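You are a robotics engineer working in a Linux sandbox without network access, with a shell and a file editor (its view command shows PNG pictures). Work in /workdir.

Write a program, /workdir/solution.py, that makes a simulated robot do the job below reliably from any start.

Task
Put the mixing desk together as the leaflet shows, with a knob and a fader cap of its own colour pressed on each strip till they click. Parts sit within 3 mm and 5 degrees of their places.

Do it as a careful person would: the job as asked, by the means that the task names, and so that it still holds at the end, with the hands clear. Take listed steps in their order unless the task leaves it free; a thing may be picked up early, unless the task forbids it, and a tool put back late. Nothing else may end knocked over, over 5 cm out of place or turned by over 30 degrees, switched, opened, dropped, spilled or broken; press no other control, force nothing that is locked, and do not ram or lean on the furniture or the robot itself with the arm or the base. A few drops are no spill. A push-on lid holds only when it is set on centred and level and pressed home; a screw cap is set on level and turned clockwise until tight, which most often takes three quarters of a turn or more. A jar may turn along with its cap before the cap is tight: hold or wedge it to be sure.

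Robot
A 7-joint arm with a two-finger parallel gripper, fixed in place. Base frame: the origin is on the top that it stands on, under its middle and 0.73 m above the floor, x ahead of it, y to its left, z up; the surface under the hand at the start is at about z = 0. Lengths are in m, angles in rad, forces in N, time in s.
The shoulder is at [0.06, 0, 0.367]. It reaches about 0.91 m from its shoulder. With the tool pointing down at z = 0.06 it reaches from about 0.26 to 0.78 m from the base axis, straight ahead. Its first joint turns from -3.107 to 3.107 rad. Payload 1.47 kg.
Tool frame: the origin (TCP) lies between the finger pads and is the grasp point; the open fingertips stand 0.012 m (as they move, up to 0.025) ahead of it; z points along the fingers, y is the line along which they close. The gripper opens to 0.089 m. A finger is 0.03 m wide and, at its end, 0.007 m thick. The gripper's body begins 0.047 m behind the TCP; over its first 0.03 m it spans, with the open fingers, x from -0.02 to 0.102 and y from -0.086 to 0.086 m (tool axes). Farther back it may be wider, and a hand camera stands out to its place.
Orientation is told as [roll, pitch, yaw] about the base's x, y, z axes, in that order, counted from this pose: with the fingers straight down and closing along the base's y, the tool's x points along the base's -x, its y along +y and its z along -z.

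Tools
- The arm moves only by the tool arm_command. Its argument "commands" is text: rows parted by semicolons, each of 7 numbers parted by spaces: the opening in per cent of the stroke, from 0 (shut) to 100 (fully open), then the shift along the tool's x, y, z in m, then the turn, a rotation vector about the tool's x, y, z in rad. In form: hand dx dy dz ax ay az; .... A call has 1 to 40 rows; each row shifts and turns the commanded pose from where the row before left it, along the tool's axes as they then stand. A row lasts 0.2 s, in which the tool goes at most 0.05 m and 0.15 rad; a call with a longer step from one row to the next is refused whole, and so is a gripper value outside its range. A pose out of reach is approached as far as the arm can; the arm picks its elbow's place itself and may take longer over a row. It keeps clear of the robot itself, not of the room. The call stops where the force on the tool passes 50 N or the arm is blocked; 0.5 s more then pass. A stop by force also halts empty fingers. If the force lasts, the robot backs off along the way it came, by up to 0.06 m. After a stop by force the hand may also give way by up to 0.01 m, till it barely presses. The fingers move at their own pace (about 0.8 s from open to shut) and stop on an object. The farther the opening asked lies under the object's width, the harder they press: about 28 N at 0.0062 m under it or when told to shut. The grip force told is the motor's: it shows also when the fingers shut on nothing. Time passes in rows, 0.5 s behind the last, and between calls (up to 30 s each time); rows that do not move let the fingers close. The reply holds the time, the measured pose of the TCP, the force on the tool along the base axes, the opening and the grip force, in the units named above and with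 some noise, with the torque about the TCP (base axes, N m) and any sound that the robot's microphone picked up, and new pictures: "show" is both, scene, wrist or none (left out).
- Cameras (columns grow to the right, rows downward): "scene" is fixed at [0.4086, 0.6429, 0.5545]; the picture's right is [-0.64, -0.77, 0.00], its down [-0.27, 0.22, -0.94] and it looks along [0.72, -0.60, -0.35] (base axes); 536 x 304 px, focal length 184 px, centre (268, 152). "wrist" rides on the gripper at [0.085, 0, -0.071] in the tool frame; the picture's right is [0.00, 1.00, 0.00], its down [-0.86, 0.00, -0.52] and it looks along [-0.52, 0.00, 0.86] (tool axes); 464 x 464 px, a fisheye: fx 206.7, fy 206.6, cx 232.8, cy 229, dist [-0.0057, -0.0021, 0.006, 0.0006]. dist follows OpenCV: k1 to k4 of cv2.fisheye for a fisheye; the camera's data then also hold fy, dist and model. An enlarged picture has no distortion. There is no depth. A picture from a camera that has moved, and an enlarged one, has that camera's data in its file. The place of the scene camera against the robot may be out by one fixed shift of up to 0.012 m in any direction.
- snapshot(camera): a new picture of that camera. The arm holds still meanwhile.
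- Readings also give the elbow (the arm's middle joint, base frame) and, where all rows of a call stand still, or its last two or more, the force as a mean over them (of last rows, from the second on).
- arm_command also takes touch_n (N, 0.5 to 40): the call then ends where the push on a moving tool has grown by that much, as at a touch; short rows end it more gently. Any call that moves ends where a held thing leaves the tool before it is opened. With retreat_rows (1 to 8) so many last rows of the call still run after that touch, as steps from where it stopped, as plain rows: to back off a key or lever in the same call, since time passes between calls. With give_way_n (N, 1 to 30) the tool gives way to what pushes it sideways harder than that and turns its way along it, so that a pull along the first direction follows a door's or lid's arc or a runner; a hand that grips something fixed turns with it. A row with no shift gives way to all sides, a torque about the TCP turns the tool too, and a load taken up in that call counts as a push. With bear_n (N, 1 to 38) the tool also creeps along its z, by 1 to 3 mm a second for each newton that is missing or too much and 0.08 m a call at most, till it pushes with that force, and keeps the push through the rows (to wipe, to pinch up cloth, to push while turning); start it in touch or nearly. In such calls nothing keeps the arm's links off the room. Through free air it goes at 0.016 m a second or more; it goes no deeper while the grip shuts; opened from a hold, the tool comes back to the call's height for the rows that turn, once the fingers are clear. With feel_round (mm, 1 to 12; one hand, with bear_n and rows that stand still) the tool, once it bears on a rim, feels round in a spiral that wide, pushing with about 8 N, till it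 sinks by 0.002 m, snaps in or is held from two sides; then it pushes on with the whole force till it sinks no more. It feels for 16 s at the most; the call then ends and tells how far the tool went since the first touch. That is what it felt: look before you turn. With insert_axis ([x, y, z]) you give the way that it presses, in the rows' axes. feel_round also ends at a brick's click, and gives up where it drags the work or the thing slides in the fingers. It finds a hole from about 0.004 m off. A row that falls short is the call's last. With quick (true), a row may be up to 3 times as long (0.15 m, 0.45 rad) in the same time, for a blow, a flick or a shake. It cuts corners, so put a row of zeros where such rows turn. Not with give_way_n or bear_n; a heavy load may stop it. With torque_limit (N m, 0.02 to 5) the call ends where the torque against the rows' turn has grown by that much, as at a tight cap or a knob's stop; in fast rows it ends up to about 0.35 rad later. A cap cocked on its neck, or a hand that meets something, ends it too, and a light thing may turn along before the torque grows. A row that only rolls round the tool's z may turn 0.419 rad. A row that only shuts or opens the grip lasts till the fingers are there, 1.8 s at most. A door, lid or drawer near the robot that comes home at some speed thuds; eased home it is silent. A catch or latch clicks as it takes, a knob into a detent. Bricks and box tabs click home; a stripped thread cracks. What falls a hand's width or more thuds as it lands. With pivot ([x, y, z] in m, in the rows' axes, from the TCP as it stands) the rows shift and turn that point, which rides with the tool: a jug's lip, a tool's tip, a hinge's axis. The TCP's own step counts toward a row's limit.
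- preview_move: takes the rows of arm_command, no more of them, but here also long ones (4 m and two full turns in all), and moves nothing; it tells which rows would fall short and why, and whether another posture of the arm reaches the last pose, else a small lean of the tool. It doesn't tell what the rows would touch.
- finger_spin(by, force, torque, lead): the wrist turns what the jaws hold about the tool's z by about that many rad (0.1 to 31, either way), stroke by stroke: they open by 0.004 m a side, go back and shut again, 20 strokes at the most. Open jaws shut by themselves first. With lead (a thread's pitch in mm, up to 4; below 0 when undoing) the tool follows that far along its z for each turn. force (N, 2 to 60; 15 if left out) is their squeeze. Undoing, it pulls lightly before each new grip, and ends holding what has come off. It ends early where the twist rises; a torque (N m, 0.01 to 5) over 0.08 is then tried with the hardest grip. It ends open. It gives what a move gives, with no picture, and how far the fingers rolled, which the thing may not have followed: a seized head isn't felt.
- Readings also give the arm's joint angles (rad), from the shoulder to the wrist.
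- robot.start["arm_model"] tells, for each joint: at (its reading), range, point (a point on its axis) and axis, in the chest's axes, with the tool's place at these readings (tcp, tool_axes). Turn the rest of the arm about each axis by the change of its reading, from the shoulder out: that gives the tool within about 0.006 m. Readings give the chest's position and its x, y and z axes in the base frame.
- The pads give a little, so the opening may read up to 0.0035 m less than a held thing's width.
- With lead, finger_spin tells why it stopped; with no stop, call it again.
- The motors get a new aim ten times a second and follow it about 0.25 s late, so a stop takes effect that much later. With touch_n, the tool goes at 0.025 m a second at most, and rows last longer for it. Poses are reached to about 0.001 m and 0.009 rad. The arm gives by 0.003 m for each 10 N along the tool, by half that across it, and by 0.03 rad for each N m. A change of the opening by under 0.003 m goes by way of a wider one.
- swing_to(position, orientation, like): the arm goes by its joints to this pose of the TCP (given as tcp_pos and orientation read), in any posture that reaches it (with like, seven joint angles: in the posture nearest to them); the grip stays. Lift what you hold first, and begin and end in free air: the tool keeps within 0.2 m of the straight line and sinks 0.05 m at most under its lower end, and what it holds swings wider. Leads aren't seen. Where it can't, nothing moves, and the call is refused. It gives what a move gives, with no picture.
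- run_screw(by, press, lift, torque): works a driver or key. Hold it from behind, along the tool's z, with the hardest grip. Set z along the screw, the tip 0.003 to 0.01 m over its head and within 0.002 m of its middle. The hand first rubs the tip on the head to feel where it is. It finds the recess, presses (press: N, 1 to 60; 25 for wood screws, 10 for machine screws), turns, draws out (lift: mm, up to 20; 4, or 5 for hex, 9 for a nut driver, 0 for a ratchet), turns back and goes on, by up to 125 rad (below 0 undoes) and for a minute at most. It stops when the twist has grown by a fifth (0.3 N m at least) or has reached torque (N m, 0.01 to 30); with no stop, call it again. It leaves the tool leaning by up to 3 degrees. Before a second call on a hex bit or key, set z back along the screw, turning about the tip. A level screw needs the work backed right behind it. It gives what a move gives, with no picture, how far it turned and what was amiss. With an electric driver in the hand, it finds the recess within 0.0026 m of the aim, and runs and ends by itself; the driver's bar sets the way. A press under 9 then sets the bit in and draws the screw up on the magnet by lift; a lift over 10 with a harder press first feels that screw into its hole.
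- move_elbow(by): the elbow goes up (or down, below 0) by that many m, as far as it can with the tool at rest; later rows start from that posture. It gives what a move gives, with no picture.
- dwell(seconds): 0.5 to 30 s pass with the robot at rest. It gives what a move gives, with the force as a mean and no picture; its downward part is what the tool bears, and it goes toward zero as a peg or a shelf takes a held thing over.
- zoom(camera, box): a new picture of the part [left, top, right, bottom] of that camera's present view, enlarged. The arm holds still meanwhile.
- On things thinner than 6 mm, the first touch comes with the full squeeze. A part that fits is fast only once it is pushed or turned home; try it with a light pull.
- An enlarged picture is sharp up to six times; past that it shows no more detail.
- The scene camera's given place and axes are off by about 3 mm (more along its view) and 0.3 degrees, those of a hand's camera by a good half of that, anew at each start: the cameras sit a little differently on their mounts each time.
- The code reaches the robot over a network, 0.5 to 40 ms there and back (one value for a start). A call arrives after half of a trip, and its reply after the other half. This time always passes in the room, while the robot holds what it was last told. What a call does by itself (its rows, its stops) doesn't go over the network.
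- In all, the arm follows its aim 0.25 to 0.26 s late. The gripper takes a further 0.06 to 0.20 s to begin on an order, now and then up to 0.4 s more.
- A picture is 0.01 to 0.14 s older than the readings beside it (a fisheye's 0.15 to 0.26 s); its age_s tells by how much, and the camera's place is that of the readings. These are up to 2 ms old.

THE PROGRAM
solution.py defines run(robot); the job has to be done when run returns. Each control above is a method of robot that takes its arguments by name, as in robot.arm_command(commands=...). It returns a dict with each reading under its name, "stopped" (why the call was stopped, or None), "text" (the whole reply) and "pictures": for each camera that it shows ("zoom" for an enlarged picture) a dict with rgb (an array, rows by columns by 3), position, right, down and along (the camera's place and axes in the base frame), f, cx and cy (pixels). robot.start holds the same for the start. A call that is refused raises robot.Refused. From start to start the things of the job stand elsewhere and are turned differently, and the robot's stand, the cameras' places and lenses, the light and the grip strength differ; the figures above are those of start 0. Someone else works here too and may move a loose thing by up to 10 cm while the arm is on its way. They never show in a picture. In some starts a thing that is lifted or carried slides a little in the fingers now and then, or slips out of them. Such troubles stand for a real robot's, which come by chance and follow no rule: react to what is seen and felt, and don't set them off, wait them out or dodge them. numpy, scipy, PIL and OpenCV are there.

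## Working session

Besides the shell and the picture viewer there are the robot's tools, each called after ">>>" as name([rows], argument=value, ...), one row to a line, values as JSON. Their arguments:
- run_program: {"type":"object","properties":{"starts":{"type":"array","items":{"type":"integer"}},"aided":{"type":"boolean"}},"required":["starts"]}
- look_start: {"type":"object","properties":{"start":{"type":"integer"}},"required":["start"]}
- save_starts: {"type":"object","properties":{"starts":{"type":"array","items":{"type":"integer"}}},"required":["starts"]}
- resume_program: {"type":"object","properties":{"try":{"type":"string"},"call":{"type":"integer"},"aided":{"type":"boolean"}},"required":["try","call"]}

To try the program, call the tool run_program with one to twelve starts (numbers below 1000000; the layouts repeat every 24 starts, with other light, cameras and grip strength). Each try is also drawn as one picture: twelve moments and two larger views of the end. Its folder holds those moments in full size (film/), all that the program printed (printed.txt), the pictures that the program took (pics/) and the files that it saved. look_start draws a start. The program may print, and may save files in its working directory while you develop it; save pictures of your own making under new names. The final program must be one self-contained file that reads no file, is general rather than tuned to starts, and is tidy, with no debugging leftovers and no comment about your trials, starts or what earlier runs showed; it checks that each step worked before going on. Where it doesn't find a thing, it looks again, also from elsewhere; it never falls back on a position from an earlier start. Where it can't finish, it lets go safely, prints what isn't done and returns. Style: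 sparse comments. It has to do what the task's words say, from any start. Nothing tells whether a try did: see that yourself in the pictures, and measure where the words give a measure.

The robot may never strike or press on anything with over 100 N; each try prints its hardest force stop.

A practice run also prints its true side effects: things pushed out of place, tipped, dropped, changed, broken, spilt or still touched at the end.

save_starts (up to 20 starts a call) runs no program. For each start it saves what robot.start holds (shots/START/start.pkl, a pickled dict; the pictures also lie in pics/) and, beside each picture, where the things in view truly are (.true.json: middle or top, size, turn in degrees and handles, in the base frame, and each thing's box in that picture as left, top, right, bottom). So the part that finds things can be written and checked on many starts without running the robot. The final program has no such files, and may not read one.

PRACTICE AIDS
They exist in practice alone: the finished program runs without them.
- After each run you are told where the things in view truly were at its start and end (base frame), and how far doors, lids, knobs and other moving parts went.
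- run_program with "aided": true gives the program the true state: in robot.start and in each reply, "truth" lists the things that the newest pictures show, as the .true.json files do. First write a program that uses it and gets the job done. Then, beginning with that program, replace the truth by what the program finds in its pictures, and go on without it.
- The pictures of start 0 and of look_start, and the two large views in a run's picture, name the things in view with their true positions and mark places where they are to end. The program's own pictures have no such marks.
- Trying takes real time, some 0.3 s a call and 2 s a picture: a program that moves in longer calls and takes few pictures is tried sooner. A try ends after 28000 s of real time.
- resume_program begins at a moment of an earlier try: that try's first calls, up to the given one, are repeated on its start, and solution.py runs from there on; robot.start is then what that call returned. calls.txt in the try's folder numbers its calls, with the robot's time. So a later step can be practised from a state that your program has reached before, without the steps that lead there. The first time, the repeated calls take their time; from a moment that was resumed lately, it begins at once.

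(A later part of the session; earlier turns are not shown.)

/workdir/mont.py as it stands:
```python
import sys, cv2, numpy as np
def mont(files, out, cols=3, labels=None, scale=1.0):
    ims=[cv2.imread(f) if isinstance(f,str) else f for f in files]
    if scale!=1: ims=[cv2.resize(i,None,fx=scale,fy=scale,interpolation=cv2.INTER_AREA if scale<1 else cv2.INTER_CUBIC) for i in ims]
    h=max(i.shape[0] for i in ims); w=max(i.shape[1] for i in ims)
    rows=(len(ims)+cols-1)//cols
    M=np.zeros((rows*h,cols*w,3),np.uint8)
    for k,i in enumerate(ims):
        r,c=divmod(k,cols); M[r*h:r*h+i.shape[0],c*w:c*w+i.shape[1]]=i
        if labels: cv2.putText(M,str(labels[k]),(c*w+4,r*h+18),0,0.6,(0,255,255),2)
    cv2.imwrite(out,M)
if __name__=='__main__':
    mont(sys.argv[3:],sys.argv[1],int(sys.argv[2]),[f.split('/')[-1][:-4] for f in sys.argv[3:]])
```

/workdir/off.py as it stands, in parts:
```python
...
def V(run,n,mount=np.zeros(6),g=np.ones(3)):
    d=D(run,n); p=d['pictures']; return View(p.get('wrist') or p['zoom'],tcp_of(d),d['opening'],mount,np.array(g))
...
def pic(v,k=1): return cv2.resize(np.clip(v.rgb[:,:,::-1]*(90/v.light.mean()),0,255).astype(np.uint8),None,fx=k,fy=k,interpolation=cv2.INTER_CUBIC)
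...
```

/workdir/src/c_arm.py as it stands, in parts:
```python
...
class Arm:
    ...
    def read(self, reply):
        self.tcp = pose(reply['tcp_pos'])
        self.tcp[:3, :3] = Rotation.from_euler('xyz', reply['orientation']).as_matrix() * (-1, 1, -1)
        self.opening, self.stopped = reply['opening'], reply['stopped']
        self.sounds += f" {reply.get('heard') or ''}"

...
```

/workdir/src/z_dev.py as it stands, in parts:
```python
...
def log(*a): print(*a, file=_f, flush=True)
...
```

>>> run_program(starts=[2,6,9,20,13,14,15,22,23,24,25,29], aided=true)

```text
start 2: the program ran to its end; ended at 380 s after 288 calls; force stops 0; side effects: none; picture: runs/017_start2/film.png
truly, at the start (base frame, m): blue channel strip middle [0.505, -0.46, 0.032], turned 90.0 degrees; green channel strip middle [0.505, -0.375, 0.032], turned 90.0 degrees; yellow channel strip middle [0.505, 0.045, 0.032], turned 90.0 degrees; red channel strip middle [0.505, 0.13, 0.032], turned 90.0 degrees; yellow gain knob middle [0.662, -0.375, 0.02], turned 90.0 degrees; red gain knob middle [0.662, -0.435, 0.02], turned 90.0 degrees; blue gain knob middle [0.662, -0.255, 0.02], turned 90.0 degrees; green gain knob middle [0.662, -0.315, 0.02], turned 90.0 degrees; yellow fader cap middle [0.662, 0.105, 0.02], turned 90.0 degrees; red fader cap middle [0.662, 0.045, 0.02], turned 90.0 degrees; blue fader cap middle [0.662, -0.015, 0.02], turned 90.0 degrees; green fader cap middle [0.662, -0.075, 0.02], turned 90.0 degrees; mixing desk leaflet middle [0.325, -0.118, 0.14], turned 88.0 degrees; small mixing desk frame middle [0.53, -0.165, 0.028], turned 90.0 degrees; mixer kit board middle [0.55, -0.165, 0.006], turned 90.0 degrees
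truly, at the end (base frame, m): blue channel strip middle [0.531, -0.132, 0.044], turned 90.0 degrees; green channel strip middle [0.531, -0.066, 0.044], turned 90.0 degrees; yellow channel strip middle [0.531, -0.264, 0.044], turned 90.0 degrees; red channel strip middle [0.531, -0.199, 0.044], turned 90.0 degrees; yellow gain knob middle [0.493, -0.264, 0.065], turned 90.0 degrees; red gain knob middle [0.493, -0.199, 0.065], turned 90.0 degrees; blue gain knob middle [0.493, -0.132, 0.065], turned 90.0 degrees; green gain knob middle [0.493, -0.066, 0.065], turned 90.0 degrees; yellow fader cap middle [0.565, -0.264, 0.065], turned 90.0 degrees; red fader cap middle [0.565, -0.198, 0.065], turned 90.0 degrees; blue fader cap middle [0.565, -0.131, 0.065], turned 90.0 degrees; green fader cap middle [0.565, -0.066, 0.065], turned 90.0 degrees; small mixing desk frame middle [0.531, -0.165, 0.028], turned 90.0 degrees; mixer kit board middle [0.55, -0.165, 0.006], turned 90.0 degrees; mixing desk leaflet middle [0.325, -0.118, 0.14], turned 88.0 degrees
truly, parts that move: cable reeler crank turns from 0 (shut) to 360 (open) degrees: 0 at the start, 0 to 0 on the way, 0 at the end; cable reeler supply drum turns from 0 (shut) to 360 (open) degrees: 0 at the start, 0 to 0 on the way, 0 at the end
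Trouble: the red strip is no longer where it was
The mixing desk is complete.

start 6: the program ran to its end; ended at 385 s after 295 calls; force stops 0; side effects: none; picture: runs/017_start6/film.png
truly, at the start (base frame, m): blue channel strip middle [0.455, -0.01, 0.032], turned 90.0 degrees; green channel strip middle [0.455, 0.075, 0.032], turned 90.0 degrees; yellow channel strip middle [0.455, 0.495, 0.032], turned 90.0 degrees; red channel strip middle [0.455, 0.58, 0.032], turned 90.0 degrees; yellow gain knob middle [0.612, 0.075, 0.02], turned 90.0 degrees; red gain knob middle [0.612, 0.015, 0.02], turned 90.0 degrees; blue gain knob middle [0.612, 0.195, 0.02], turned 90.0 degrees; green gain knob middle [0.612, 0.135, 0.02], turned 90.0 degrees; yellow fader cap middle [0.612, 0.555, 0.02], turned 90.0 degrees; red fader cap middle [0.612, 0.495, 0.02], turned 90.0 degrees; blue fader cap middle [0.612, 0.435, 0.02], turned 90.0 degrees; green fader cap middle [0.612, 0.375, 0.02], turned 90.0 degrees; mixing desk leaflet middle [0.19, 0.383, 0.133], turned 97.0 degrees; small mixing desk frame middle [0.48, 0.285, 0.028], turned 90.0 degrees
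truly, at the end (base frame, m): blue channel strip middle [0.48, 0.318, 0.044], turned 90.0 degrees; green channel strip middle [0.481, 0.384, 0.044], turned 90.0 degrees; yellow channel strip middle [0.48, 0.187, 0.044], turned 90.0 degrees; red channel strip middle [0.481, 0.253, 0.044], turned 90.0 degrees; yellow gain knob middle [0.442, 0.187, 0.065], turned 90.0 degrees; red gain knob middle [0.443, 0.253, 0.065], turned 90.0 degrees; blue gain knob middle [0.442, 0.318, 0.065], turned 90.0 degrees; green gain knob middle [0.443, 0.384, 0.065], turned 90.0 degrees; yellow fader cap middle [0.514, 0.187, 0.065], turned 90.0 degrees; red fader cap middle [0.515, 0.253, 0.065], turned 89.0 degrees; blue fader cap middle [0.514, 0.318, 0.065], turned 90.0 degrees; green fader cap middle [0.515, 0.384, 0.065], turned 89.0 degrees; small mixing desk frame middle [0.48, 0.285, 0.028], turned 90.0 degrees; mixer kit board middle [0.5, 0.285, 0.006], turned 90.0 degrees; mixing desk leaflet middle [0.19, 0.383, 0.133], turned 97.0 degrees
truly, parts that move: cable reeler crank turns from 0 (shut) to 360 (open) degrees: 0 at the start, 0 to 0 on the way, 0 at the end; cable reeler supply drum turns from 0 (shut) to 360 (open) degrees: 0 at the start, 0 to 0 on the way, 0 at the end
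The mixing desk is complete.

start 9: the program ran to its end; ended at 407 s after 315 calls; force stops 0; side effects: none; picture: runs/017_start9/film.png
truly, at the start (base frame, m): blue channel strip middle [0.505, -0.46, 0.032], turned 90.0 degrees; green channel strip middle [0.505, -0.375, 0.032], turned 90.0 degrees; yellow channel strip middle [0.505, 0.045, 0.032], turned 90.0 degrees; red channel strip middle [0.505, 0.13, 0.032], turned 90.0 degrees; yellow gain knob middle [0.662, -0.375, 0.02], turned 90.0 degrees; red gain knob middle [0.662, -0.435, 0.02], turned 90.0 degrees; blue gain knob middle [0.662, -0.255, 0.02], turned 90.0 degrees; green gain knob middle [0.662, -0.315, 0.02], turned 90.0 degrees; yellow fader cap middle [0.662, 0.105, 0.02], turned 90.0 degrees; red fader cap middle [0.662, 0.045, 0.02], turned 90.0 degrees; blue fader cap middle [0.662, -0.015, 0.02], turned 90.0 degrees; green fader cap middle [0.662, -0.075, 0.02], turned 90.0 degrees; mixing desk leaflet middle [0.281, -0.105, 0.133], turned 92.0 degrees; small mixing desk frame middle [0.53, -0.165, 0.028], turned 90.0 degrees
truly, at the end (base frame, m): blue channel strip middle [0.531, -0.132, 0.044], turned 90.0 degrees; green channel strip middle [0.531, -0.066, 0.044], turned 90.0 degrees; yellow channel strip middle [0.531, -0.264, 0.044], turned 90.0 degrees; red channel strip middle [0.531, -0.198, 0.044], turned 90.0 degrees; yellow gain knob middle [0.493, -0.264, 0.065], turned 90.0 degrees; red gain knob middle [0.493, -0.198, 0.065], turned 90.0 degrees; blue gain knob middle [0.493, -0.132, 0.065], turned 90.0 degrees; green gain knob middle [0.493, -0.066, 0.065], turned 90.0 degrees; yellow fader cap middle [0.565, -0.264, 0.065],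 turned 90.0 degrees; red fader cap middle [0.565, -0.198, 0.065], turned 90.0 degrees; blue fader cap middle [0.565, -0.132, 0.065], turned 91.0 degrees; green fader cap middle [0.565, -0.066, 0.065], turned 90.0 degrees; small mixing desk frame middle [0.53, -0.165, 0.028], turned 90.0 degrees; mixer kit board middle [0.55, -0.165, 0.006], turned 90.0 degrees; mixing desk leaflet middle [0.281, -0.105, 0.133], turned 92.0 degrees
Trouble: a move fell short (stopped in row 1: the held thing left the tool; the commanded pose is now the measured one)
The mixing desk is complete.

start 20: the program ran to its end; ended at 431 s after 317 calls; force stops 0; side effects: none; picture: runs/017_start20/film.png
truly, at the start (base frame, m): blue channel strip middle [0.505, -0.46, 0.032], turned 90.0 degrees; green channel strip middle [0.505, -0.375, 0.032], turned 90.0 degrees; yellow channel strip middle [0.505, 0.045, 0.032], turned 90.0 degrees; red channel strip middle [0.505, 0.13, 0.032], turned 90.0 degrees; yellow gain knob middle [0.662, -0.375, 0.02], turned 90.0 degrees; red gain knob middle [0.662, -0.435, 0.02], turned 90.0 degrees; blue gain knob middle [0.662, -0.255, 0.02], turned 90.0 degrees; green gain knob middle [0.662, -0.315, 0.02], turned 90.0 degrees; yellow fader cap middle [0.662, 0.105, 0.02], turned 90.0 degrees; red fader cap middle [0.662, 0.045, 0.02], turned 90.0 degrees; blue fader cap middle [0.662, -0.015, 0.02], turned 90.0 degrees; green fader cap middle [0.662, -0.075, 0.02], turned 90.0 degrees; small mixing desk frame middle [0.53, -0.165, 0.028], turned 90.0 degrees; mixer kit board middle [0.55, -0.165, 0.006], turned 90.0 degrees; mixing desk leaflet middle [0.263, -0.271, 0.133], turned 92.0 degrees
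truly, at the end (base frame, m): blue channel strip middle [0.529, -0.132, 0.044], turned 89.0 degrees; green channel strip middle [0.53, -0.067, 0.044], turned 89.0 degrees; yellow channel strip middle [0.527, -0.264, 0.044], turned 89.0 degrees; red channel strip middle [0.528, -0.198, 0.044], turned 89.0 degrees; yellow gain knob middle [0.489, -0.264, 0.065], turned 90.0 degrees; red gain knob middle [0.49, -0.198, 0.065], turned 93.0 degrees; blue gain knob middle [0.491, -0.132, 0.065], turned 90.0 degrees; green gain knob middle [0.492, -0.066, 0.065], turned 90.0 degrees; yellow fader cap middle [0.561, -0.265, 0.065], turned 88.0 degrees; red fader cap middle [0.562, -0.199, 0.065], turned 89.0 degrees; blue fader cap middle [0.563, -0.133, 0.065], turned 89.0 degrees; green fader cap middle [0.564, -0.067, 0.065], turned 89.0 degrees; small mixing desk frame middle [0.529, -0.166, 0.028], turned 89.0 degrees; mixer kit board middle [0.55, -0.165, 0.006], turned 90.0 degrees; mixing desk leaflet middle [0.263, -0.271, 0.133], turned 92.0 degrees
Trouble: the grip missed the red knob
The mixing desk is complete.

start 13: the program ran to its end; ended at 415 s after 312 calls; force stops 0; side effects: none; picture: runs/017_start13/film.png
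truly, at the start (base frame, m): blue channel strip middle [0.505, -0.46, 0.032], turned 90.0 degrees; green channel strip middle [0.505, -0.375, 0.032], turned 90.0 degrees; yellow channel strip middle [0.505, 0.045, 0.032], turned 90.0 degrees; red channel strip middle [0.505, 0.13, 0.032], turned 90.0 degrees; yellow gain knob middle [0.662, -0.375, 0.02], turned 90.0 degrees; red gain knob middle [0.662, -0.435, 0.02], turned 90.0 degrees; blue gain knob middle [0.662, -0.255, 0.02], turned 90.0 degrees; green gain knob middle [0.662, -0.315, 0.02], turned 90.0 degrees; yellow fader cap middle [0.662, 0.105, 0.02], turned 90.0 degrees; red fader cap middle [0.662, 0.045, 0.02], turned 90.0 degrees; blue fader cap middle [0.662, -0.015, 0.02], turned 90.0 degrees; green fader cap middle [0.662, -0.075, 0.02], turned 90.0 degrees; small mixing desk frame middle [0.53, -0.165, 0.028], turned 90.0 degrees; mixing desk leaflet middle [0.233, -0.252, 0.133], turned 89.0 degrees; mixer kit board middle [0.55, -0.165, 0.006], turned 90.0 degrees
truly, at the end (base frame, m): blue channel strip middle [0.531, -0.132, 0.044], turned 90.0 degrees; green channel strip middle [0.531, -0.066, 0.044], turned 90.0 degrees; yellow channel strip middle [0.53, -0.263, 0.044], turned 90.0 degrees; red channel strip middle [0.531, -0.199, 0.044], turned 90.0 degrees; yellow gain knob middle [0.492, -0.263, 0.065], turned 90.0 degrees; red gain knob middle [0.493, -0.198, 0.065], turned 89.0 degrees; blue gain knob middle [0.493, -0.132, 0.065], turned 90.0 degrees; green gain knob middle [0.493, -0.066, 0.065], turned 90.0 degrees; yellow fader cap middle [0.564, -0.263, 0.065], turned 90.0 degrees; red fader cap middle [0.565, -0.199, 0.065], turned 90.0 degrees; blue fader cap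 middle [0.565, -0.132, 0.065], turned 90.0 degrees; green fader cap middle [0.565, -0.066, 0.065], turned 89.0 degrees; small mixing desk frame middle [0.53, -0.165, 0.028], turned 90.0 degrees; mixer kit board middle [0.55, -0.165, 0.006], turned 90.0 degrees; mixing desk leaflet middle [0.233, -0.252, 0.133], turned 89.0 degrees
truly, parts that move: cable reeler crank turns from 0 (shut) to 360 (open) degrees: 0 at the start, 0 to 0 on the way, 0 at the end
Trouble: the green strip is no longer where it was
The mixing desk is complete.

start 14: the program crashed; ended at 41 s after 39 calls; force stops 0; side effects: none; picture: runs/017_start14/film.png
truly, at the start (base frame, m): blue channel strip middle [0.505, -0.46, 0.032], turned 90.0 degrees; green channel strip middle [0.505, -0.375, 0.032], turned 90.0 degrees; yellow channel strip middle [0.505, 0.045, 0.032], turned 90.0 degrees; red channel strip middle [0.505, 0.13, 0.032], turned 90.0 degrees; yellow gain knob middle [0.662, -0.375, 0.02], turned 90.0 degrees; red gain knob middle [0.662, -0.435, 0.02], turned 90.0 degrees; blue gain knob middle [0.662, -0.255, 0.02], turned 90.0 degrees; green gain knob middle [0.662, -0.315, 0.02], turned 90.0 degrees; yellow fader cap middle [0.662, 0.105, 0.02], turned 90.0 degrees; red fader cap middle [0.662, 0.045, 0.02], turned 90.0 degrees; blue fader cap middle [0.662, -0.015, 0.02], turned 90.0 degrees; green fader cap middle [0.662, -0.075, 0.02], turned 90.0 degrees; mixing desk leaflet middle [0.238, -0.246, 0.133], turned 84.0 degrees; small mixing desk frame middle [0.53, -0.165, 0.028], turned 90.0 degrees; mixer kit board middle [0.55, -0.165, 0.006], turned 90.0 degrees
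truly, at the end (base frame, m): blue channel strip middle [0.505, -0.46, 0.032], turned 90.0 degrees; green channel strip middle [0.505, -0.375, 0.032], turned 90.0 degrees; yellow channel strip middle [0.565, 0.072, 0.032], turned 90.0 degrees; red channel strip middle [0.505, 0.13, 0.032], turned 90.0 degrees; blue gain knob middle [0.662, -0.255, 0.02], turned 90.0 degrees; green gain knob middle [0.662, -0.315, 0.02], turned 90.0 degrees; yellow fader cap middle [0.662, 0.105, 0.02], turned 90.0 degrees; red fader cap middle [0.662, 0.045, 0.02], turned 90.0 degrees; blue fader cap middle [0.662, -0.015, 0.02], turned 90.0 degrees; green fader cap middle [0.662, -0.075, 0.02], turned 90.0 degrees; small mixing desk frame middle [0.53, -0.165, 0.028], turned 90.0 degrees; mixer kit board middle [0.55, -0.165, 0.006], turned 90.0 degrees
Trouble: the yellow strip is no longer where it was
Traceback (most recent call last):
  File "solution.py", line 917, in run
    try: _run(REC)
         ~~~~^^^^^
  File "solution.py", line 878, in run
    Job(robot).run()
    ~~~~~~~~~~~~~~^^
  File "solution.py", line 869, in run
    self.install(part, colour)
    ~~~~~~~~~~~~^^^^^^^^^^^^^^
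  File "solution.py", line 852, in install
    return self.put(part, colour, self.pick(part, colour))
                                  ~~~~~~~~~^^^^^^^^^^^^^^
  File "solution.py", line 746, in pick
    arm.travel(at_height(tool, HIGH), rest=0)
    ~~~~~~~~~~^^^^^^^^^^^^^^^^^^^^^^^^^^^^^^^
  File "solution.py", line 509, in travel
    self.go(rise if self.reaches(rise) else at_height(self.tcp, HIGH), rest=0, **options)
    ~~~~~~~^^^^^^^^^^^^^^^^^^^^^^^^^^^^^^^^^^^^^^^^^^^^^^^^^^^^^^^^^^^^^^^^^^^^^^^^^^^^^^
TypeError: <run_path>.Arm.go() got multiple values for keyword argument 'rest'

start 15: the program ran to its end; ended at 407 s after 307 calls; force stops 0; side effects: none; picture: runs/017_start15/film.png
truly, at the start (base frame, m): blue channel strip middle [0.505, -0.46, 0.032], turned 90.0 degrees; green channel strip middle [0.505, -0.375, 0.032], turned 90.0 degrees; yellow channel strip middle [0.505, 0.045, 0.032], turned 90.0 degrees; red channel strip middle [0.505, 0.13, 0.032], turned 90.0 degrees; yellow gain knob middle [0.662, -0.375, 0.02], turned 90.0 degrees; red gain knob middle [0.662, -0.435, 0.02], turned 90.0 degrees; blue gain knob middle [0.662, -0.255, 0.02], turned 90.0 degrees; green gain knob middle [0.662, -0.315, 0.02], turned 90.0 degrees; yellow fader cap middle [0.662, 0.105, 0.02], turned 90.0 degrees; mixing desk leaflet middle [0.275, -0.285, 0.133], turned 93.0 degrees; small mixing desk frame middle [0.53, -0.165, 0.028], turned 90.0 degrees; mixer kit board middle [0.55, -0.165, 0.006], turned 90.0 degrees
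truly, at the end (base frame, m): blue channel strip middle [0.53, -0.131, 0.044], turned 90.0 degrees; green channel strip middle [0.53, -0.066, 0.044], turned 90.0 degrees; yellow channel strip middle [0.531, -0.264, 0.044], turned 90.0 degrees; red channel strip middle [0.531, -0.197, 0.044], turned 90.0 degrees; yellow gain knob middle [0.493, -0.264, 0.065], turned 90.0 degrees; red gain knob middle [0.493, -0.197, 0.065], turned 90.0 degrees; blue gain knob middle [0.492, -0.132, 0.065], turned 90.0 degrees; green gain knob middle [0.492, -0.066, 0.065], turned 90.0 degrees; yellow fader cap middle [0.565, -0.264, 0.065], turned 90.0 degrees; red fader cap middle [0.565, -0.197, 0.065], turned 90.0 degrees; blue fader cap middle [0.564, -0.131, 0.065], turned 91.0 degrees; green fader cap middle [0.564, -0.066, 0.065], turned 90.0 degrees; small mixing desk frame middle [0.53, -0.165, 0.028], turned 90.0 degrees; mixer kit board middle [0.55, -0.165, 0.006], turned 90.0 degrees; mixing desk leaflet middle [0.275, -0.285, 0.133], turned 93.0 degrees
truly, parts that move: cable reeler crank turns from 0 (shut) to 360 (open) degrees: 0 at the start, 0 to 0 on the way, 0 at the end; cable reeler supply drum turns from 0 (shut) to 360 (open) degrees: 0 at the start, 0 to 0 on the way, 0 at the end
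The mixing desk is complete.

start 22: the program ran to its end; ended at 404 s after 311 calls; force stops 0; side effects: none; picture: runs/017_start22/film.png
truly, at the start (base frame, m): blue channel strip middle [0.505, -0.46, 0.032], turned 90.0 degrees; green channel strip middle [0.505, -0.375, 0.032], turned 90.0 degrees; yellow channel strip middle [0.505, 0.045, 0.032], turned 90.0 degrees; red channel strip middle [0.505, 0.13, 0.032], turned 90.0 degrees; yellow gain knob middle [0.662, -0.375, 0.02], turned 90.0 degrees; red gain knob middle [0.662, -0.435, 0.02], turned 90.0 degrees; blue gain knob middle [0.662, -0.255, 0.02], turned 90.0 degrees; green gain knob middle [0.662, -0.315, 0.02], turned 90.0 degrees; yellow fader cap middle [0.662, 0.105, 0.02], turned 90.0 degrees; red fader cap middle [0.662, 0.045, 0.02], turned 90.0 degrees; blue fader cap middle [0.662, -0.015, 0.02], turned 90.0 degrees; mixing desk leaflet middle [0.236, -0.268, 0.133], turned 96.0 degrees; small mixing desk frame middle [0.53, -0.165, 0.028], turned 90.0 degrees; mixer kit board middle [0.55, -0.165, 0.006], turned 90.0 degrees
truly, at the end (base frame, m): blue channel strip middle [0.531, -0.132, 0.044], turned 90.0 degrees; green channel strip middle [0.53, -0.066, 0.044], turned 90.0 degrees; yellow channel strip middle [0.531, -0.264, 0.044], turned 90.0 degrees; red channel strip middle [0.531, -0.197, 0.044], turned 90.0 degrees; yellow gain knob middle [0.493, -0.264, 0.065], turned 90.0 degrees; red gain knob middle [0.493, -0.197, 0.065], turned 90.0 degrees; blue gain knob middle [0.493, -0.132, 0.065], turned 94.0 degrees; green gain knob middle [0.492, -0.066, 0.065], turned 90.0 degrees; yellow fader cap middle [0.565, -0.264, 0.065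], turned 91.0 degrees; red fader cap middle [0.565, -0.197, 0.065], turned 90.0 degrees; blue fader cap middle [0.565, -0.132, 0.065], turned 91.0 degrees; green fader cap middle [0.564, -0.065, 0.065], turned 91.0 degrees; small mixing desk frame middle [0.53, -0.165, 0.028], turned 90.0 degrees; mixer kit board middle [0.55, -0.165, 0.006], turned 90.0 degrees; mixing desk leaflet middle [0.236, -0.268, 0.133], turned 96.0 degrees
truly, parts that move: cable reeler crank turns from 0 (shut) to 360 (open) degrees: 0 at the start, 0 to 0 on the way, 0 at the end; cable reeler supply drum turns from 0 (shut) to 360 (open) degrees: 0 at the start, 0 to 0 on the way, 0 at the end
Trouble: the blue knob is no longer where it was
The mixing desk is complete.

start 23: the program crashed; ended at 170 s after 130 calls; force stops 0; side effects: none; picture: runs/017_start23/film.png
truly, at the start (base frame, m): blue channel strip middle [0.505, -0.46, 0.032], turned 90.0 degrees; green channel strip middle [0.505, -0.375, 0.032], turned 90.0 degrees; yellow channel strip middle [0.505, 0.045, 0.032], turned 90.0 degrees; red channel strip middle [0.505, 0.13, 0.032], turned 90.0 degrees; yellow gain knob middle [0.662, -0.375, 0.02], turned 90.0 degrees; red gain knob middle [0.662, -0.435, 0.02], turned 90.0 degrees; blue gain knob middle [0.662, -0.255, 0.02], turned 90.0 degrees; green gain knob middle [0.662, -0.315, 0.02], turned 90.0 degrees; yellow fader cap middle [0.662, 0.105, 0.02], turned 90.0 degrees; red fader cap middle [0.662, 0.045, 0.02], turned 90.0 degrees; blue fader cap middle [0.662, -0.015, 0.02], turned 90.0 degrees; green fader cap middle [0.662, -0.075, 0.02], turned 90.0 degrees; mixing desk leaflet middle [0.24, -0.279, 0.133], turned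 87.0 degrees; small mixing desk frame middle [0.53, -0.165, 0.028], turned 90.0 degrees; mixer kit board middle [0.55, -0.165, 0.006], turned 90.0 degrees; repair board middle [0.503, -0.147, -0.159], turned 90.0 degrees
truly, at the end (base frame, m): blue channel strip middle [0.529, -0.132, 0.044], turned 90.0 degrees; green channel strip middle [0.53, -0.066, 0.044], turned 90.0 degrees; yellow channel strip middle [0.53, -0.264, 0.044], turned 90.0 degrees; red channel strip middle [0.53, -0.198, 0.044], turned 90.0 degrees; yellow gain knob middle [0.492, -0.264, 0.065], turned 90.0 degrees; red gain knob middle [0.662, -0.435, 0.02], turned 90.0 degrees; blue gain knob middle [0.662, -0.255, 0.02], turned 90.0 degrees; green gain knob middle [0.662, -0.315, 0.02], turned 90.0 degrees; yellow fader cap middle [0.662, 0.105, 0.02], turned 90.0 degrees; red fader cap middle [0.662, 0.045, 0.02], turned 90.0 degrees; blue fader cap middle [0.662, -0.015, 0.02], turned 90.0 degrees; green fader cap middle [0.662, -0.075, 0.02], turned 90.0 degrees; small mixing desk frame middle [0.53, -0.165, 0.028], turned 90.0 degrees; mixer kit board middle [0.55, -0.165, 0.006], turned 90.0 degrees; mixing desk leaflet middle [0.24, -0.279, 0.133], turned 87.0 degrees; cable reeler crank middle [0.394, -0.78, 0.312], turned to 0.0 degrees (shut 0.0, open 360.0)
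truly, parts that move: cable reeler crank turns from 0 (shut) to 360 (open) degrees: 0 at the start, 0 to 0 on the way, 0 at the end
Traceback (most recent call last):
  File "solution.py", line 917, in run
    try: _run(REC)
         ~~~~^^^^^
  File "solution.py", line 878, in run
    Job(robot).run()
    ~~~~~~~~~~~~~~^^
  File "solution.py", line 869, in run
    self.install(part, colour)
    ~~~~~~~~~~~~^^^^^^^^^^^^^^
  File "solution.py", line 852, in install
    return self.put(part, colour, self.pick(part, colour))
                                  ~~~~~~~~~^^^^^^^^^^^^^^
  File "solution.py", line 746, in pick
    arm.travel(at_height(tool, HIGH), rest=0)
    ~~~~~~~~~~^^^^^^^^^^^^^^^^^^^^^^^^^^^^^^^
  File "solution.py", line 509, in travel
    self.go(rise if self.reaches(rise) else at_height(self.tcp, HIGH), rest=0, **options)
    ~~~~~~~^^^^^^^^^^^^^^^^^^^^^^^^^^^^^^^^^^^^^^^^^^^^^^^^^^^^^^^^^^^^^^^^^^^^^^^^^^^^^^
TypeError: <run_path>.Arm.go() got multiple values for keyword argument 'rest'

start 24: the program ran to its end; ended at 448 s after 359 calls; force stops 0; side effects: none; picture: runs/017_start24/film.png
truly, at the start (base frame, m): blue channel strip middle [0.505, -0.46, 0.032], turned 90.0 degrees; green channel strip middle [0.505, -0.375, 0.032], turned 90.0 degrees; yellow channel strip middle [0.505, 0.045, 0.032], turned 90.0 degrees; red channel strip middle [0.505, 0.13, 0.032], turned 90.0 degrees; yellow gain knob middle [0.662, -0.375, 0.02], turned 90.0 degrees; blue gain knob middle [0.662, -0.255, 0.02], turned 90.0 degrees; green gain knob middle [0.662, -0.315, 0.02], turned 90.0 degrees; blue fader cap middle [0.662, -0.015, 0.02], turned 90.0 degrees; green fader cap middle [0.662, -0.075, 0.02], turned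 90.0 degrees; mixing desk leaflet middle [0.26, -0.278, 0.133], turned 87.0 degrees; small mixing desk frame middle [0.53, -0.165, 0.028], turned 90.0 degrees; mixer kit board middle [0.55, -0.165, 0.006], turned 90.0 degrees
truly, at the end (base frame, m): blue channel strip middle [0.529, -0.132, 0.044], turned 89.0 degrees; green channel strip middle [0.53, -0.066, 0.044], turned 89.0 degrees; yellow channel strip middle [0.527, -0.264, 0.044], turned 89.0 degrees; red channel strip middle [0.528, -0.198, 0.044], turned 89.0 degrees; yellow gain knob middle [0.662, -0.375, 0.02], turned 90.0 degrees; red gain knob middle [0.49, -0.198, 0.065], turned 90.0 degrees; blue gain knob middle [0.491, -0.132, 0.065], turned 90.0 degrees; green gain knob middle [0.492, -0.065, 0.065], turned 90.0 degrees; yellow fader cap middle [0.662, 0.105, 0.02], turned 90.0 degrees; red fader cap middle [0.562, -0.199, 0.065], turned 90.0 degrees; blue fader cap middle [0.563, -0.132, 0.065], turned 89.0 degrees; green fader cap middle [0.564, -0.066, 0.065], turned 89.0 degrees; small mixing desk frame middle [0.528, -0.165, 0.028], turned 89.0 degrees; mixer kit board middle [0.55, -0.165, 0.006], turned 90.0 degrees; mixing desk leaflet middle [0.26, -0.278, 0.133], turned 87.0 degrees
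truly, parts that move: cable reeler crank turns from 0 (shut) to 360 (open) degrees: 0 at the start, 0 to 0 on the way, 0 at the end; cable reeler supply drum turns from 0 (shut) to 360 (open) degrees: 0 at the start, 0 to 0 on the way, 0 at the end
Trouble: the yellow strip did not stay in its place
Trouble: the yellow strip was not found
Trouble: the yellow strip was not found
Trouble: the yellow strip was not found
Not fitted: yellow strip, yellow knob, yellow fader cap

start 25: the program ran to its end; ended at 367 s after 278 calls; force stops 0; side effects: none; picture: runs/017_start25/film.png
truly, at the start (base frame, m): blue channel strip middle [0.505, -0.46, 0.032], turned 90.0 degrees; green channel strip middle [0.505, -0.375, 0.032], turned 90.0 degrees; yellow channel strip middle [0.505, 0.045, 0.032], turned 90.0 degrees; red channel strip middle [0.505, 0.13, 0.032], turned 90.0 degrees; yellow gain knob middle [0.662, -0.375, 0.02], turned 90.0 degrees; red gain knob middle [0.662, -0.435, 0.02], turned 90.0 degrees; blue gain knob middle [0.662, -0.255, 0.02], turned 90.0 degrees; green gain knob middle [0.662, -0.315, 0.02], turned 90.0 degrees; yellow fader cap middle [0.662, 0.105, 0.02], turned 90.0 degrees; red fader cap middle [0.662, 0.045, 0.02], turned 90.0 degrees; blue fader cap middle [0.662, -0.015, 0.02], turned 90.0 degrees; green fader cap middle [0.662, -0.075, 0.02], turned 90.0 degrees; small mixing desk frame middle [0.53, -0.165, 0.028], turned 90.0 degrees; mixing desk leaflet middle [0.242, -0.263, 0.133], turned 90.0 degrees; mixer kit board middle [0.55, -0.165, 0.006], turned 90.0 degrees
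truly, at the end (base frame, m): blue channel strip middle [0.531, -0.132, 0.044], turned 90.0 degrees; green channel strip middle [0.531, -0.066, 0.044], turned 90.0 degrees; yellow channel strip middle [0.531, -0.263, 0.044], turned 90.0 degrees; red channel strip middle [0.53, -0.198, 0.044], turned 90.0 degrees; yellow gain knob middle [0.493, -0.263, 0.065], turned 90.0 degrees; red gain knob middle [0.492, -0.198, 0.065], turned 90.0 degrees; blue gain knob middle [0.493, -0.132, 0.065], turned 75.0 degrees; green gain knob middle [0.493, -0.066, 0.065], turned 90.0 degrees; yellow fader cap middle [0.565, -0.263, 0.065], turned 89.0 degrees; red fader cap middle [0.564, -0.197, 0.065], turned 90.0 degrees; blue fader cap middle [0.565, -0.132, 0.065], turned 89.0 degrees; green fader cap middle [0.565, -0.066, 0.065], turned 90.0 degrees; small mixing desk frame middle [0.53, -0.165, 0.028], turned 90.0 degrees; mixer kit board middle [0.55, -0.165, 0.006], turned 90.0 degrees; mixing desk leaflet middle [0.242, -0.263, 0.133], turned 90.0 degrees
The mixing desk is complete.

start 29: the program ran to its end; ended at 404 s after 309 calls; force stops 0; side effects: none; picture: runs/017_start29/film.png
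truly, at the start (base frame, m): blue channel strip middle [0.505, -0.46, 0.032], turned 90.0 degrees; green channel strip middle [0.505, -0.375, 0.032], turned 90.0 degrees; yellow channel strip middle [0.505, 0.045, 0.032], turned 90.0 degrees; red channel strip middle [0.505, 0.13, 0.032], turned 90.0 degrees; yellow gain knob middle [0.662, -0.375, 0.02], turned 90.0 degrees; blue gain knob middle [0.662, -0.255, 0.02], turned 90.0 degrees; green gain knob middle [0.662, -0.315, 0.02], turned 90.0 degrees; yellow fader cap middle [0.662, 0.105, 0.02], turned 90.0 degrees; red fader cap middle [0.662, 0.045, 0.02], turned 90.0 degrees; blue fader cap middle [0.662, -0.015, 0.02], turned 90.0 degrees; green fader cap middle [0.662, -0.075, 0.02], turned 90.0 degrees; mixing desk leaflet middle [0.243, -0.252, 0.133], turned 92.0 degrees; small mixing desk frame middle [0.53, -0.165, 0.028], turned 90.0 degrees; mixer kit board middle [0.55, -0.165, 0.006], turned 90.0 degrees
truly, at the end (base frame, m): blue channel strip middle [0.531, -0.132, 0.044], turned 90.0 degrees; green channel strip middle [0.53, -0.066, 0.044], turned 90.0 degrees; yellow channel strip middle [0.53, -0.264, 0.044], turned 90.0 degrees; red channel strip middle [0.531, -0.198, 0.044], turned 90.0 degrees; yellow gain knob middle [0.492, -0.264, 0.065], turned 90.0 degrees; red gain knob middle [0.493, -0.198, 0.065], turned 90.0 degrees; blue gain knob middle [0.493, -0.133, 0.065], turned 90.0 degrees; green gain knob middle [0.492, -0.066, 0.065], turned 103.0 degrees; yellow fader cap middle [0.564, -0.264, 0.065], turned 89.0 degrees; red fader cap middle [0.565, -0.198, 0.065], turned 90.0 degrees; blue fader cap middle [0.565, -0.132, 0.065], turned 90.0 degrees; green fader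 cap middle [0.564, -0.066, 0.065], turned 90.0 degrees; small mixing desk frame middle [0.53, -0.165, 0.028], turned 90.0 degrees; mixer kit board middle [0.55, -0.165, 0.006], turned 90.0 degrees; mixing desk leaflet middle [0.243, -0.252, 0.133], turned 92.0 degrees
truly, parts that move: cable reeler crank turns from 0 (shut) to 360 (open) degrees: 0 at the start, 0 to 0 on the way, 0 at the end; cable reeler supply drum turns from 0 (shut) to 360 (open) degrees: 0 at the start, 0 to 0 on the way, 0 at the end
Trouble: the green knob is no longer where it was
The mixing desk is complete.
```

```bash
cd /workdir; awk '/===== yellow strip/{f=1} /TROUBLE/{print; exit} f' runs/017_start24/log.txt | grep -v "^lead" | tail -12 | cut -c1-210 | sed 's/  */ /g'; for s in 2 6 9 20 13 15 22 24 25 29; do echo -n "$s: "; grep -E "^(felt|=====)" runs/017_start$s/log.txt | awk '/=====/{printf "| "; next} {gsub(/[\[\]]/," "); printf "%.0f%s ", $4, ($5=="snap"?"s":"")}'; echo; done
python3 - <<'EOF'
from off import *
import re
def zoomn(run,head,key):
    t=open(f'runs/{run}/log.txt').read(); t=t[t.index('===== '+head):]; t=t[:t.index('\n'+key)]
    return int(re.findall(r'#(\d+) zoom',t)[-1])
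ims=[cv2.resize(pic(V(r,zoomn(r,h,k))),(330,330)) for r,h,k in (('017_start25','blue knob','close'),('017_start25','blue knob','placed'),('017_start25','yellow knob','gripped'))]
cv2.imwrite('v/a.png',np.hstack(ims))
EOF
```

```text
aim [-0.06 -0.18 -0.2 0.1 0.1 -0.02] 0.95 [ 529.13 -164.92 42.01 -0.01 -0.02 0.13] 0.92 ([0.532, -0.265, 0.068], 90.0, 0) est [ 530.65 -264.59 80.19]
 #35 arm_command [ 529.2 -264. 88. ] [ -0.11 0.17 -179.79] F [0.6, 0.0, -1.1] T [-0.01, -0.02, 0.01] op 0.044 
 #36 arm_command [ 529. -264.9 71.3] [ 0. 0.11 -180.02] F [0.3, 0.9, -1.0] T [0.03, 0.0, 0.03] op 0.044 {'touch_n': 4} stopped in row 11: the force on the tool changed by as much as was asked; the c
felt [ 0.06 -0.91 3.67] stopped in row 11: the force on the tool changed by as much as was asked; the commanded po
 #37 arm_command [ 527.3 -263.9 67.6] [ 0.4 0.52 178.13] F [0.7, -3.3, 2.5] T [-0.05, 0.01, 1.08] op 0.044 {'bear_n': 6, 'feel_round': 3, 'insert_axis': [np.float64(-0.0019999986666669333), np.float64(5
felt [-1.64 0.09 -0.03] 
 #38 arm_command [ 526.5 -264. 67.3] [ 0.29 0.4 178.19] F [0.3, -0.9, -1.0] T [0.02, -0.04, 0.01] op 0.0547 
 #39 arm_command [ 530.3 -260.9 111. ] [ 0.4 0.63 177.79] F [0.0, -0.3, -0.4] T [-0.01, -0.02, -0.01] op 0.0547 
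 #40 arm_command [ 529.3 -264.4 112.3] [ 0.29 0.11 180.02] F [0.4, 0.1, 0.0] T [0.03, 0.0, 0.01] op 0.0547 
 #41 zoom {'camera': 'wrist', 'box': [131, 113, 330, 312]}
placed [ 526.03 -263.93 56.3 -0.01 -0.01 -1.18] 0.9636363636363636 [-3.32 -0. 0.27 -0. 0.01 -1.31] ([0.527, -0.264, 0.044], 89.0, 0)
TROUBLE the yellow strip did not stay in its place ([0.527, -0.264, 0.044], 89.0, 0)
2: | 1 1 | 1 1 | 1 1 | 1 1 | 6 -2s | -1s -1s | 7 -2s | 7 -1s | 1 0s | 1 -0s | -1 -2s | 0 -1s 
6: | 1 1 | 16 1 | 1 1 | 1 1 | 6 -1s | 7 -2s | -0s -0s | 7 -2s | 1 0s | 0 -1s | 1 -0s | -0 -2s 
9: | 1 1 | 1 1 | 1 1 | 1 1 | 7 -1s | 7 -1s | -1s -1s | 8 -1s | 1 -1s | 1 -0s | 0 -1s | 1 -0s 
20: | 6 -1 | 1 1 | 0 0 | 0 0 | -0s -0s | 7 -1s | 7 -1s | -0s -0s | 2 1s | 1 -1s | 1 0s | 1 -0s 
13: | 1 1 | 15 -1 | 1 1 | 1 1 | 8 -2s | 8 -1s | 7 -1s | 7 -3s | 0 -1s | 1 0s | 1 -1s | 1 -0s 
15: | 1 1 | 1 1 | 15 -0 | 1 1 | 7 -1s | 7 -2s | 7 -1s | -1s -1s | 1 -0s | 0 -1s | 1 0s | 1 -1s 
22: | 0 0 | 0 0 | 0 0 | 0 0 | 7 -1s | 7 -2s | 7 -1s | 7 -1s | 1 -0s | 1 -0s | 1 -0s | 1 -0s 
24: | 4 -0 | 6 -1 | 1 1 | 1 1 | | 0s 0s | -1s -1s | 7 -0s | | 1 0s | 1 -0s | 1 -0s 
25: | 1 1 | 0 0 | 1 1 | 0 0 | 7 -2s | -0s -0s | -0s -0s | 7 -1s | 1 -0s | 0 -1s | 1 0s | -0 -2s 
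29: | 1 1 | 1 1 | 0 0 | 0 0 | -0s -0s | -0s -0s | -0s -0s | -1s -1s | 1 0s | 1 0s | 1 -1s | 1 0s 
```

View /workdir/v/a.png

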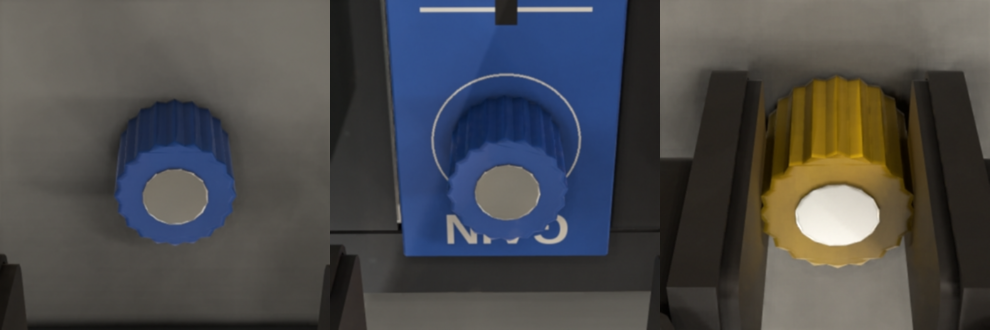

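```bash
cd /workdir; cat > st.py <<'EOF'
import re,glob,sys,numpy as np
def nums(s): return [float(x) for x in re.findall(r'-?\d+\.?\d*',s)]
for kind in ('strip','knob'):
  rows=[]
  for f in sorted(glob.glob(f'runs/{sys.argv[1]}_*/log.txt')):
    for sec in open(f).read().split('===== ')[1:]:
        if kind not in sec.split('\n')[0]: continue
        L=[l for l in sec.split('\n') if l.startswith(('felt','placed','aim'))]
        fe=[l for l in L if l.startswith('felt')]; pl=[l for l in L if l.startswith('placed')]
        if not fe or not pl: continue
        a=nums(fe[0])[:3]; b=nums(fe[1])[:3]; p=nums(pl[0])[7:13]
        rows.append((*a,*b[:2],p[0],p[1],p[5]))
  R=np.array(rows); bl=R[:,2]>2.5
  np.set_printoptions(precision=1,suppress=True,linewidth=200)
  print(kind,'blocked: first dx dy dz | after dx dy | placed-place dx dy yaw'); print(R[bl][:14]); print('ok mean',R[~bl].mean(0),'sd',R[~bl].std(0),'min',R[~bl].min(0),'max',R[~bl].max(0)); print('blocked mean',R[bl].mean(0),R[bl].std(0))
EOF
python3 st.py 017; grep -h "^mount" runs/017*/log.txt | sed 's/  */ /g'
```

```text
strip blocked: first dx dy dz | after dx dy | placed-place dx dy yaw
[[-0.1 -0.6 14.6  0.8  0.   0.2 -0.3 -0.5]
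 [ 0.4  0.7 14.7 -0.8  0.4 -0.1 -0.2 -0.5]
 [ 1.1 -0.3  6.2  0.1 -1.6 -1.9 -2.  -0.2]
 [ 0.1 -0.9  3.7 -1.6  0.1 -3.3 -0.  -1.3]
 [-0.3  0.2  5.8 -0.4  0.8 -0.6  0.1 -0. ]
 [ 0.7  1.  16.2 -0.3  0.1 -0.3 -0.2 -0.4]]
ok mean [ 0.2 -0.   0.7  0.2 -0.   0.5 -0.1 -0. ] sd [0.5 0.3 0.3 0.5 0.3 0.6 0.5 0.1] min [-0.8 -0.9  0.2 -0.8 -0.9 -0.5 -0.9 -0.3] max [0.9 0.7 1.2 0.9 0.7 1.9 1.6 0.2]
blocked mean [ 0.3  0.  10.2 -0.4 -0.  -1.  -0.4 -0.5] [0.5 0.7 5.1 0.8 0.7 1.2 0.7 0.4]
knob blocked: first dx dy dz | after dx dy | placed-place dx dy yaw
[[-0.1 -0.8  7.5 -0.7  0.4  0.3 -0.1  0. ]
 [ 0.5  0.2  7.8  0.1  0.6  1.4  1.1  0. ]
 [-0.2 -0.2  7.3  0.1 -0.1  1.4 -0.6  0. ]
 [ 0.3  0.   7.1  0.2  0.1  1.3 -0.1  0. ]
 [-0.1  0.   6.5 -0.8  0.7  0.6  0.3  0. ]
 [ 0.8 -0.2  6.9 -3.   1.1 -1.6  0.8  0. ]
 [ 1.1  0.1  7.4  0.2  0.1  0.6 -0.   0. ]
 [-0.3 -0.6  6.1 -1.4  0.1  0.2 -0.3  0. ]
 [ 0.3  1.   7.1 -0.7  0.4  0.4 -0.1  0. ]
 [-0.2 -0.1  6.6 -1.3 -0.2 -0.3 -0.2 -0. ]
 [ 0.2  0.4  6.8 -0.8  0.4  0.3  0.5  0. ]
 [ 1.2 -0.6  6.9 -0.7  0.   0.1 -0.1  0. ]
 [-0.1 -0.7  7.2 -0.9 -0.6  0.2 -0.8  0. ]
 [ 0.  -0.8  6.6 -0.7 -0.7  0.5 -0.5  0. ]]
ok mean [-0.3 -0.1 -0.4 -0.3 -0.1  0.5 -0.3  0. ] sd [0.4 0.5 0.3 0.4 0.5 0.5 0.4 0. ] min [-0.9 -0.8 -1.1 -0.9 -0.8 -0.4 -1.1  0. ] max [0.8 1.  0.1 0.8 1.  1.1 0.6 0. ]
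blocked mean [ 0.2 -0.2  6.9 -0.8  0.   0.4 -0.1  0. ] [0.5 0.6 0.4 0.8 0.5 0.7 0.5 0. ]
mount [-2.07 1.49 1.45 -0.17 0.27 -0.01] [ 530.22 -165.48 42. 0. 0. 0.12]
mount [-0.69 -1.39 -0.61 -0.2 -0.02 0.01] [ 530.55 -165.69 42. 0. 0. 0.09]
mount [ 0.25 2.01 0.16 0.18 -0.05 -0.01] [ 529.07 -165.06 42. 0. 0. 0. ]
mount [ 1.11 -0.71 -4.65 -0.12 0.39 0.01] [ 530.57 -164.06 42. 0. 0. 0.23]
mount [-1.4 0.75 0.21 0.29 0.15 -0.01] [ 530.41 -164.74 42. 0. 0. -0.02]
mount [-0.14 1.99 -0.77 0.3 -0.04 -0.01] [ 529.43 -165.67 42. 0. 0. -0.24]
mount [-3.03 2.86 -1.88 0.07 0.47 -0.01] [ 529.18 -166.01 42. 0. 0. -0.06]
mount [-0.27 0.38 -0.83 -0.08 0.12 -0.01] [ 529.52 -164.94 42. 0. 0. 0.13]
mount [-0.69 -0.2 -1.45 0.1 -0.02 0. ] [ 530.4 -164.39 42. 0. 0. -0.19]
mount [-1.38 0.64 1.72 0.04 0.09 -0.01] [ 529.63 -164.8 42. 0. 0. -0.04]
mount [-1.42 0.52 1.46 -0.08 0.14 -0. ] [480.81 284.41 42. 0. 0. 0.02]
mount [-2.93 3.08 0.03 0.5 0.12 -0.01] [ 529.52 -164.77 42. 0. 0. 0.1 ]
```

```bash
cd /workdir; cat > mv.py <<'EOF'
import re,glob,sys,pickle,numpy as np
for d in sorted(glob.glob(f'runs/{sys.argv[1]}_*')):
    first={}; out={}
    for f in sorted(glob.glob(d+'/r*.pkl')):
        r=pickle.load(open(f,'rb'))
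        for t in r.get('truth') or []:
            c=np.array(t['centre']); n=t['name']
            if n not in first: first[n]=c
            if np.linalg.norm(c-first[n])>0.008 and abs(c[2]-first[n][2])<0.004 and n not in out: out[n]=(int(f[-7:-4]),((c-first[n])*1e3).round()[:2].tolist(),t['yaw'],t['tilt'])
    print(d[5:],out)
EOF
python3 mv.py 017; python3 mv.py 013; awk '/===== /{h=$0} /left the tool/{print h}' runs/017_start9/log.txt | head -2;  grep -B3 -A2 -m1 "left the tool" runs/017_start9/log.txt | cut -c1-160| sed 's/  */ /g'; grep -h "^aim" runs/017*/log.txt | python3 -c "
import sys,re
for l in sys.stdin:
    n=[float(x) for x in re.findall(r'-?\d+\.?\d*',l)]
    if max(map(abs,n[:3]))>1.3 or max(map(abs,n[3:6]))>1 or n[6]<0.85 or n[13]<0.7: print(re.sub(' +',' ',l),end='')
" | head -12
```

```text
017_start13 {'green channel strip': (87, [33.0, -50.0], 89.0, 0)}
017_start14 {'yellow channel strip': (26, [60.0, 27.0], 90.0, 0)}
017_start15 {}
017_start2 {'red channel strip': (43, [71.0, -60.0], 89.0, 0)}
017_start20 {'red gain knob': (141, [-41.0, 74.0], 94.0, 0)}
017_start22 {'blue gain knob': (157, [-5.0, 82.0], 93.0, 0)}
017_start23 {}
017_start24 {}
017_start25 {}
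017_start29 {'green gain knob': (181, [-14.0, 61.0], 102.0, 0)}
017_start6 {}
017_start9 {}
013_start2 {'yellow channel strip': (27, [67.0, 22.0], 87.0, 0)}
013_start3 {}
013_start4 {'blue fader cap': (252, [11.0, 62.0], 124.0, 0)}
013_start5 {}
013_start6 {'blue channel strip': (97, [45.0, -32.0], 89.0, 0)}
013_start9 {}
===== yellow fader cap
===== yellow fader cap
 #207 zoom {'camera': 'wrist', 'box': [193, 228, 270, 306]}
gripped [ 0.13 -0.25 0.22 -0.01 0.03 0.15] 0.6875 [ 0.23 -0.25 -11.76 0.29 0.08 -0.1 ] ([0.662, 0.105, 0.02], 90.0, 0)
 #208 arm_command [660.1 104.2 120.9] [ 0.29 0. -179.62] F [-0.4, 1.5, -0.3] T [-0.01, 0.0, -0.01] op 0.0001 
 #209 arm_command [660.6 102.4 120. ] [ 0.52 -0.11 -179.79] F [0.8, -1.6, 0.1] T [0.13, 0.0, 0.03] op 0.0001 stopped in row 1: the held thing left the to
TROUBLE a move fell short (stopped in row 1: the held thing left the tool; the commanded pose is now the measured one) ([0.661, 0.105, 0.02], 90.0, 0)
 #210 snapshot {'camera': 'wrist'}
aim [ 0.09 -0.12 -4.99 -0.12 -0.12 -0.02] 0.95 [ 530.11 -165.37 42. -0.01 -0. -0.16] 0.98 ([0.532, -0.198, 0.106], 90.0, 0) est [ 532.06 -197.65 118.71]
aim [ 0.07 0.02 -4.66 0.22 0.1 0.15] 0.95 [ 529.46 -164.68 41.97 0.03 -0.02 0.15] 0.98 ([0.531, -0.131, 0.108], 90.0, 0) est [ 530.28 -131.35 121. ]
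aim [-0.06 0.18 -5.29 0.43 0.32 -0.21] 0.96 [ 527.96 -164.62 42.05 0.02 -0.02 -0.49] 1.0 ([0.533, -0.063, 0.108], 90.0, 0) est [531.73 -63.78 120.63]
```

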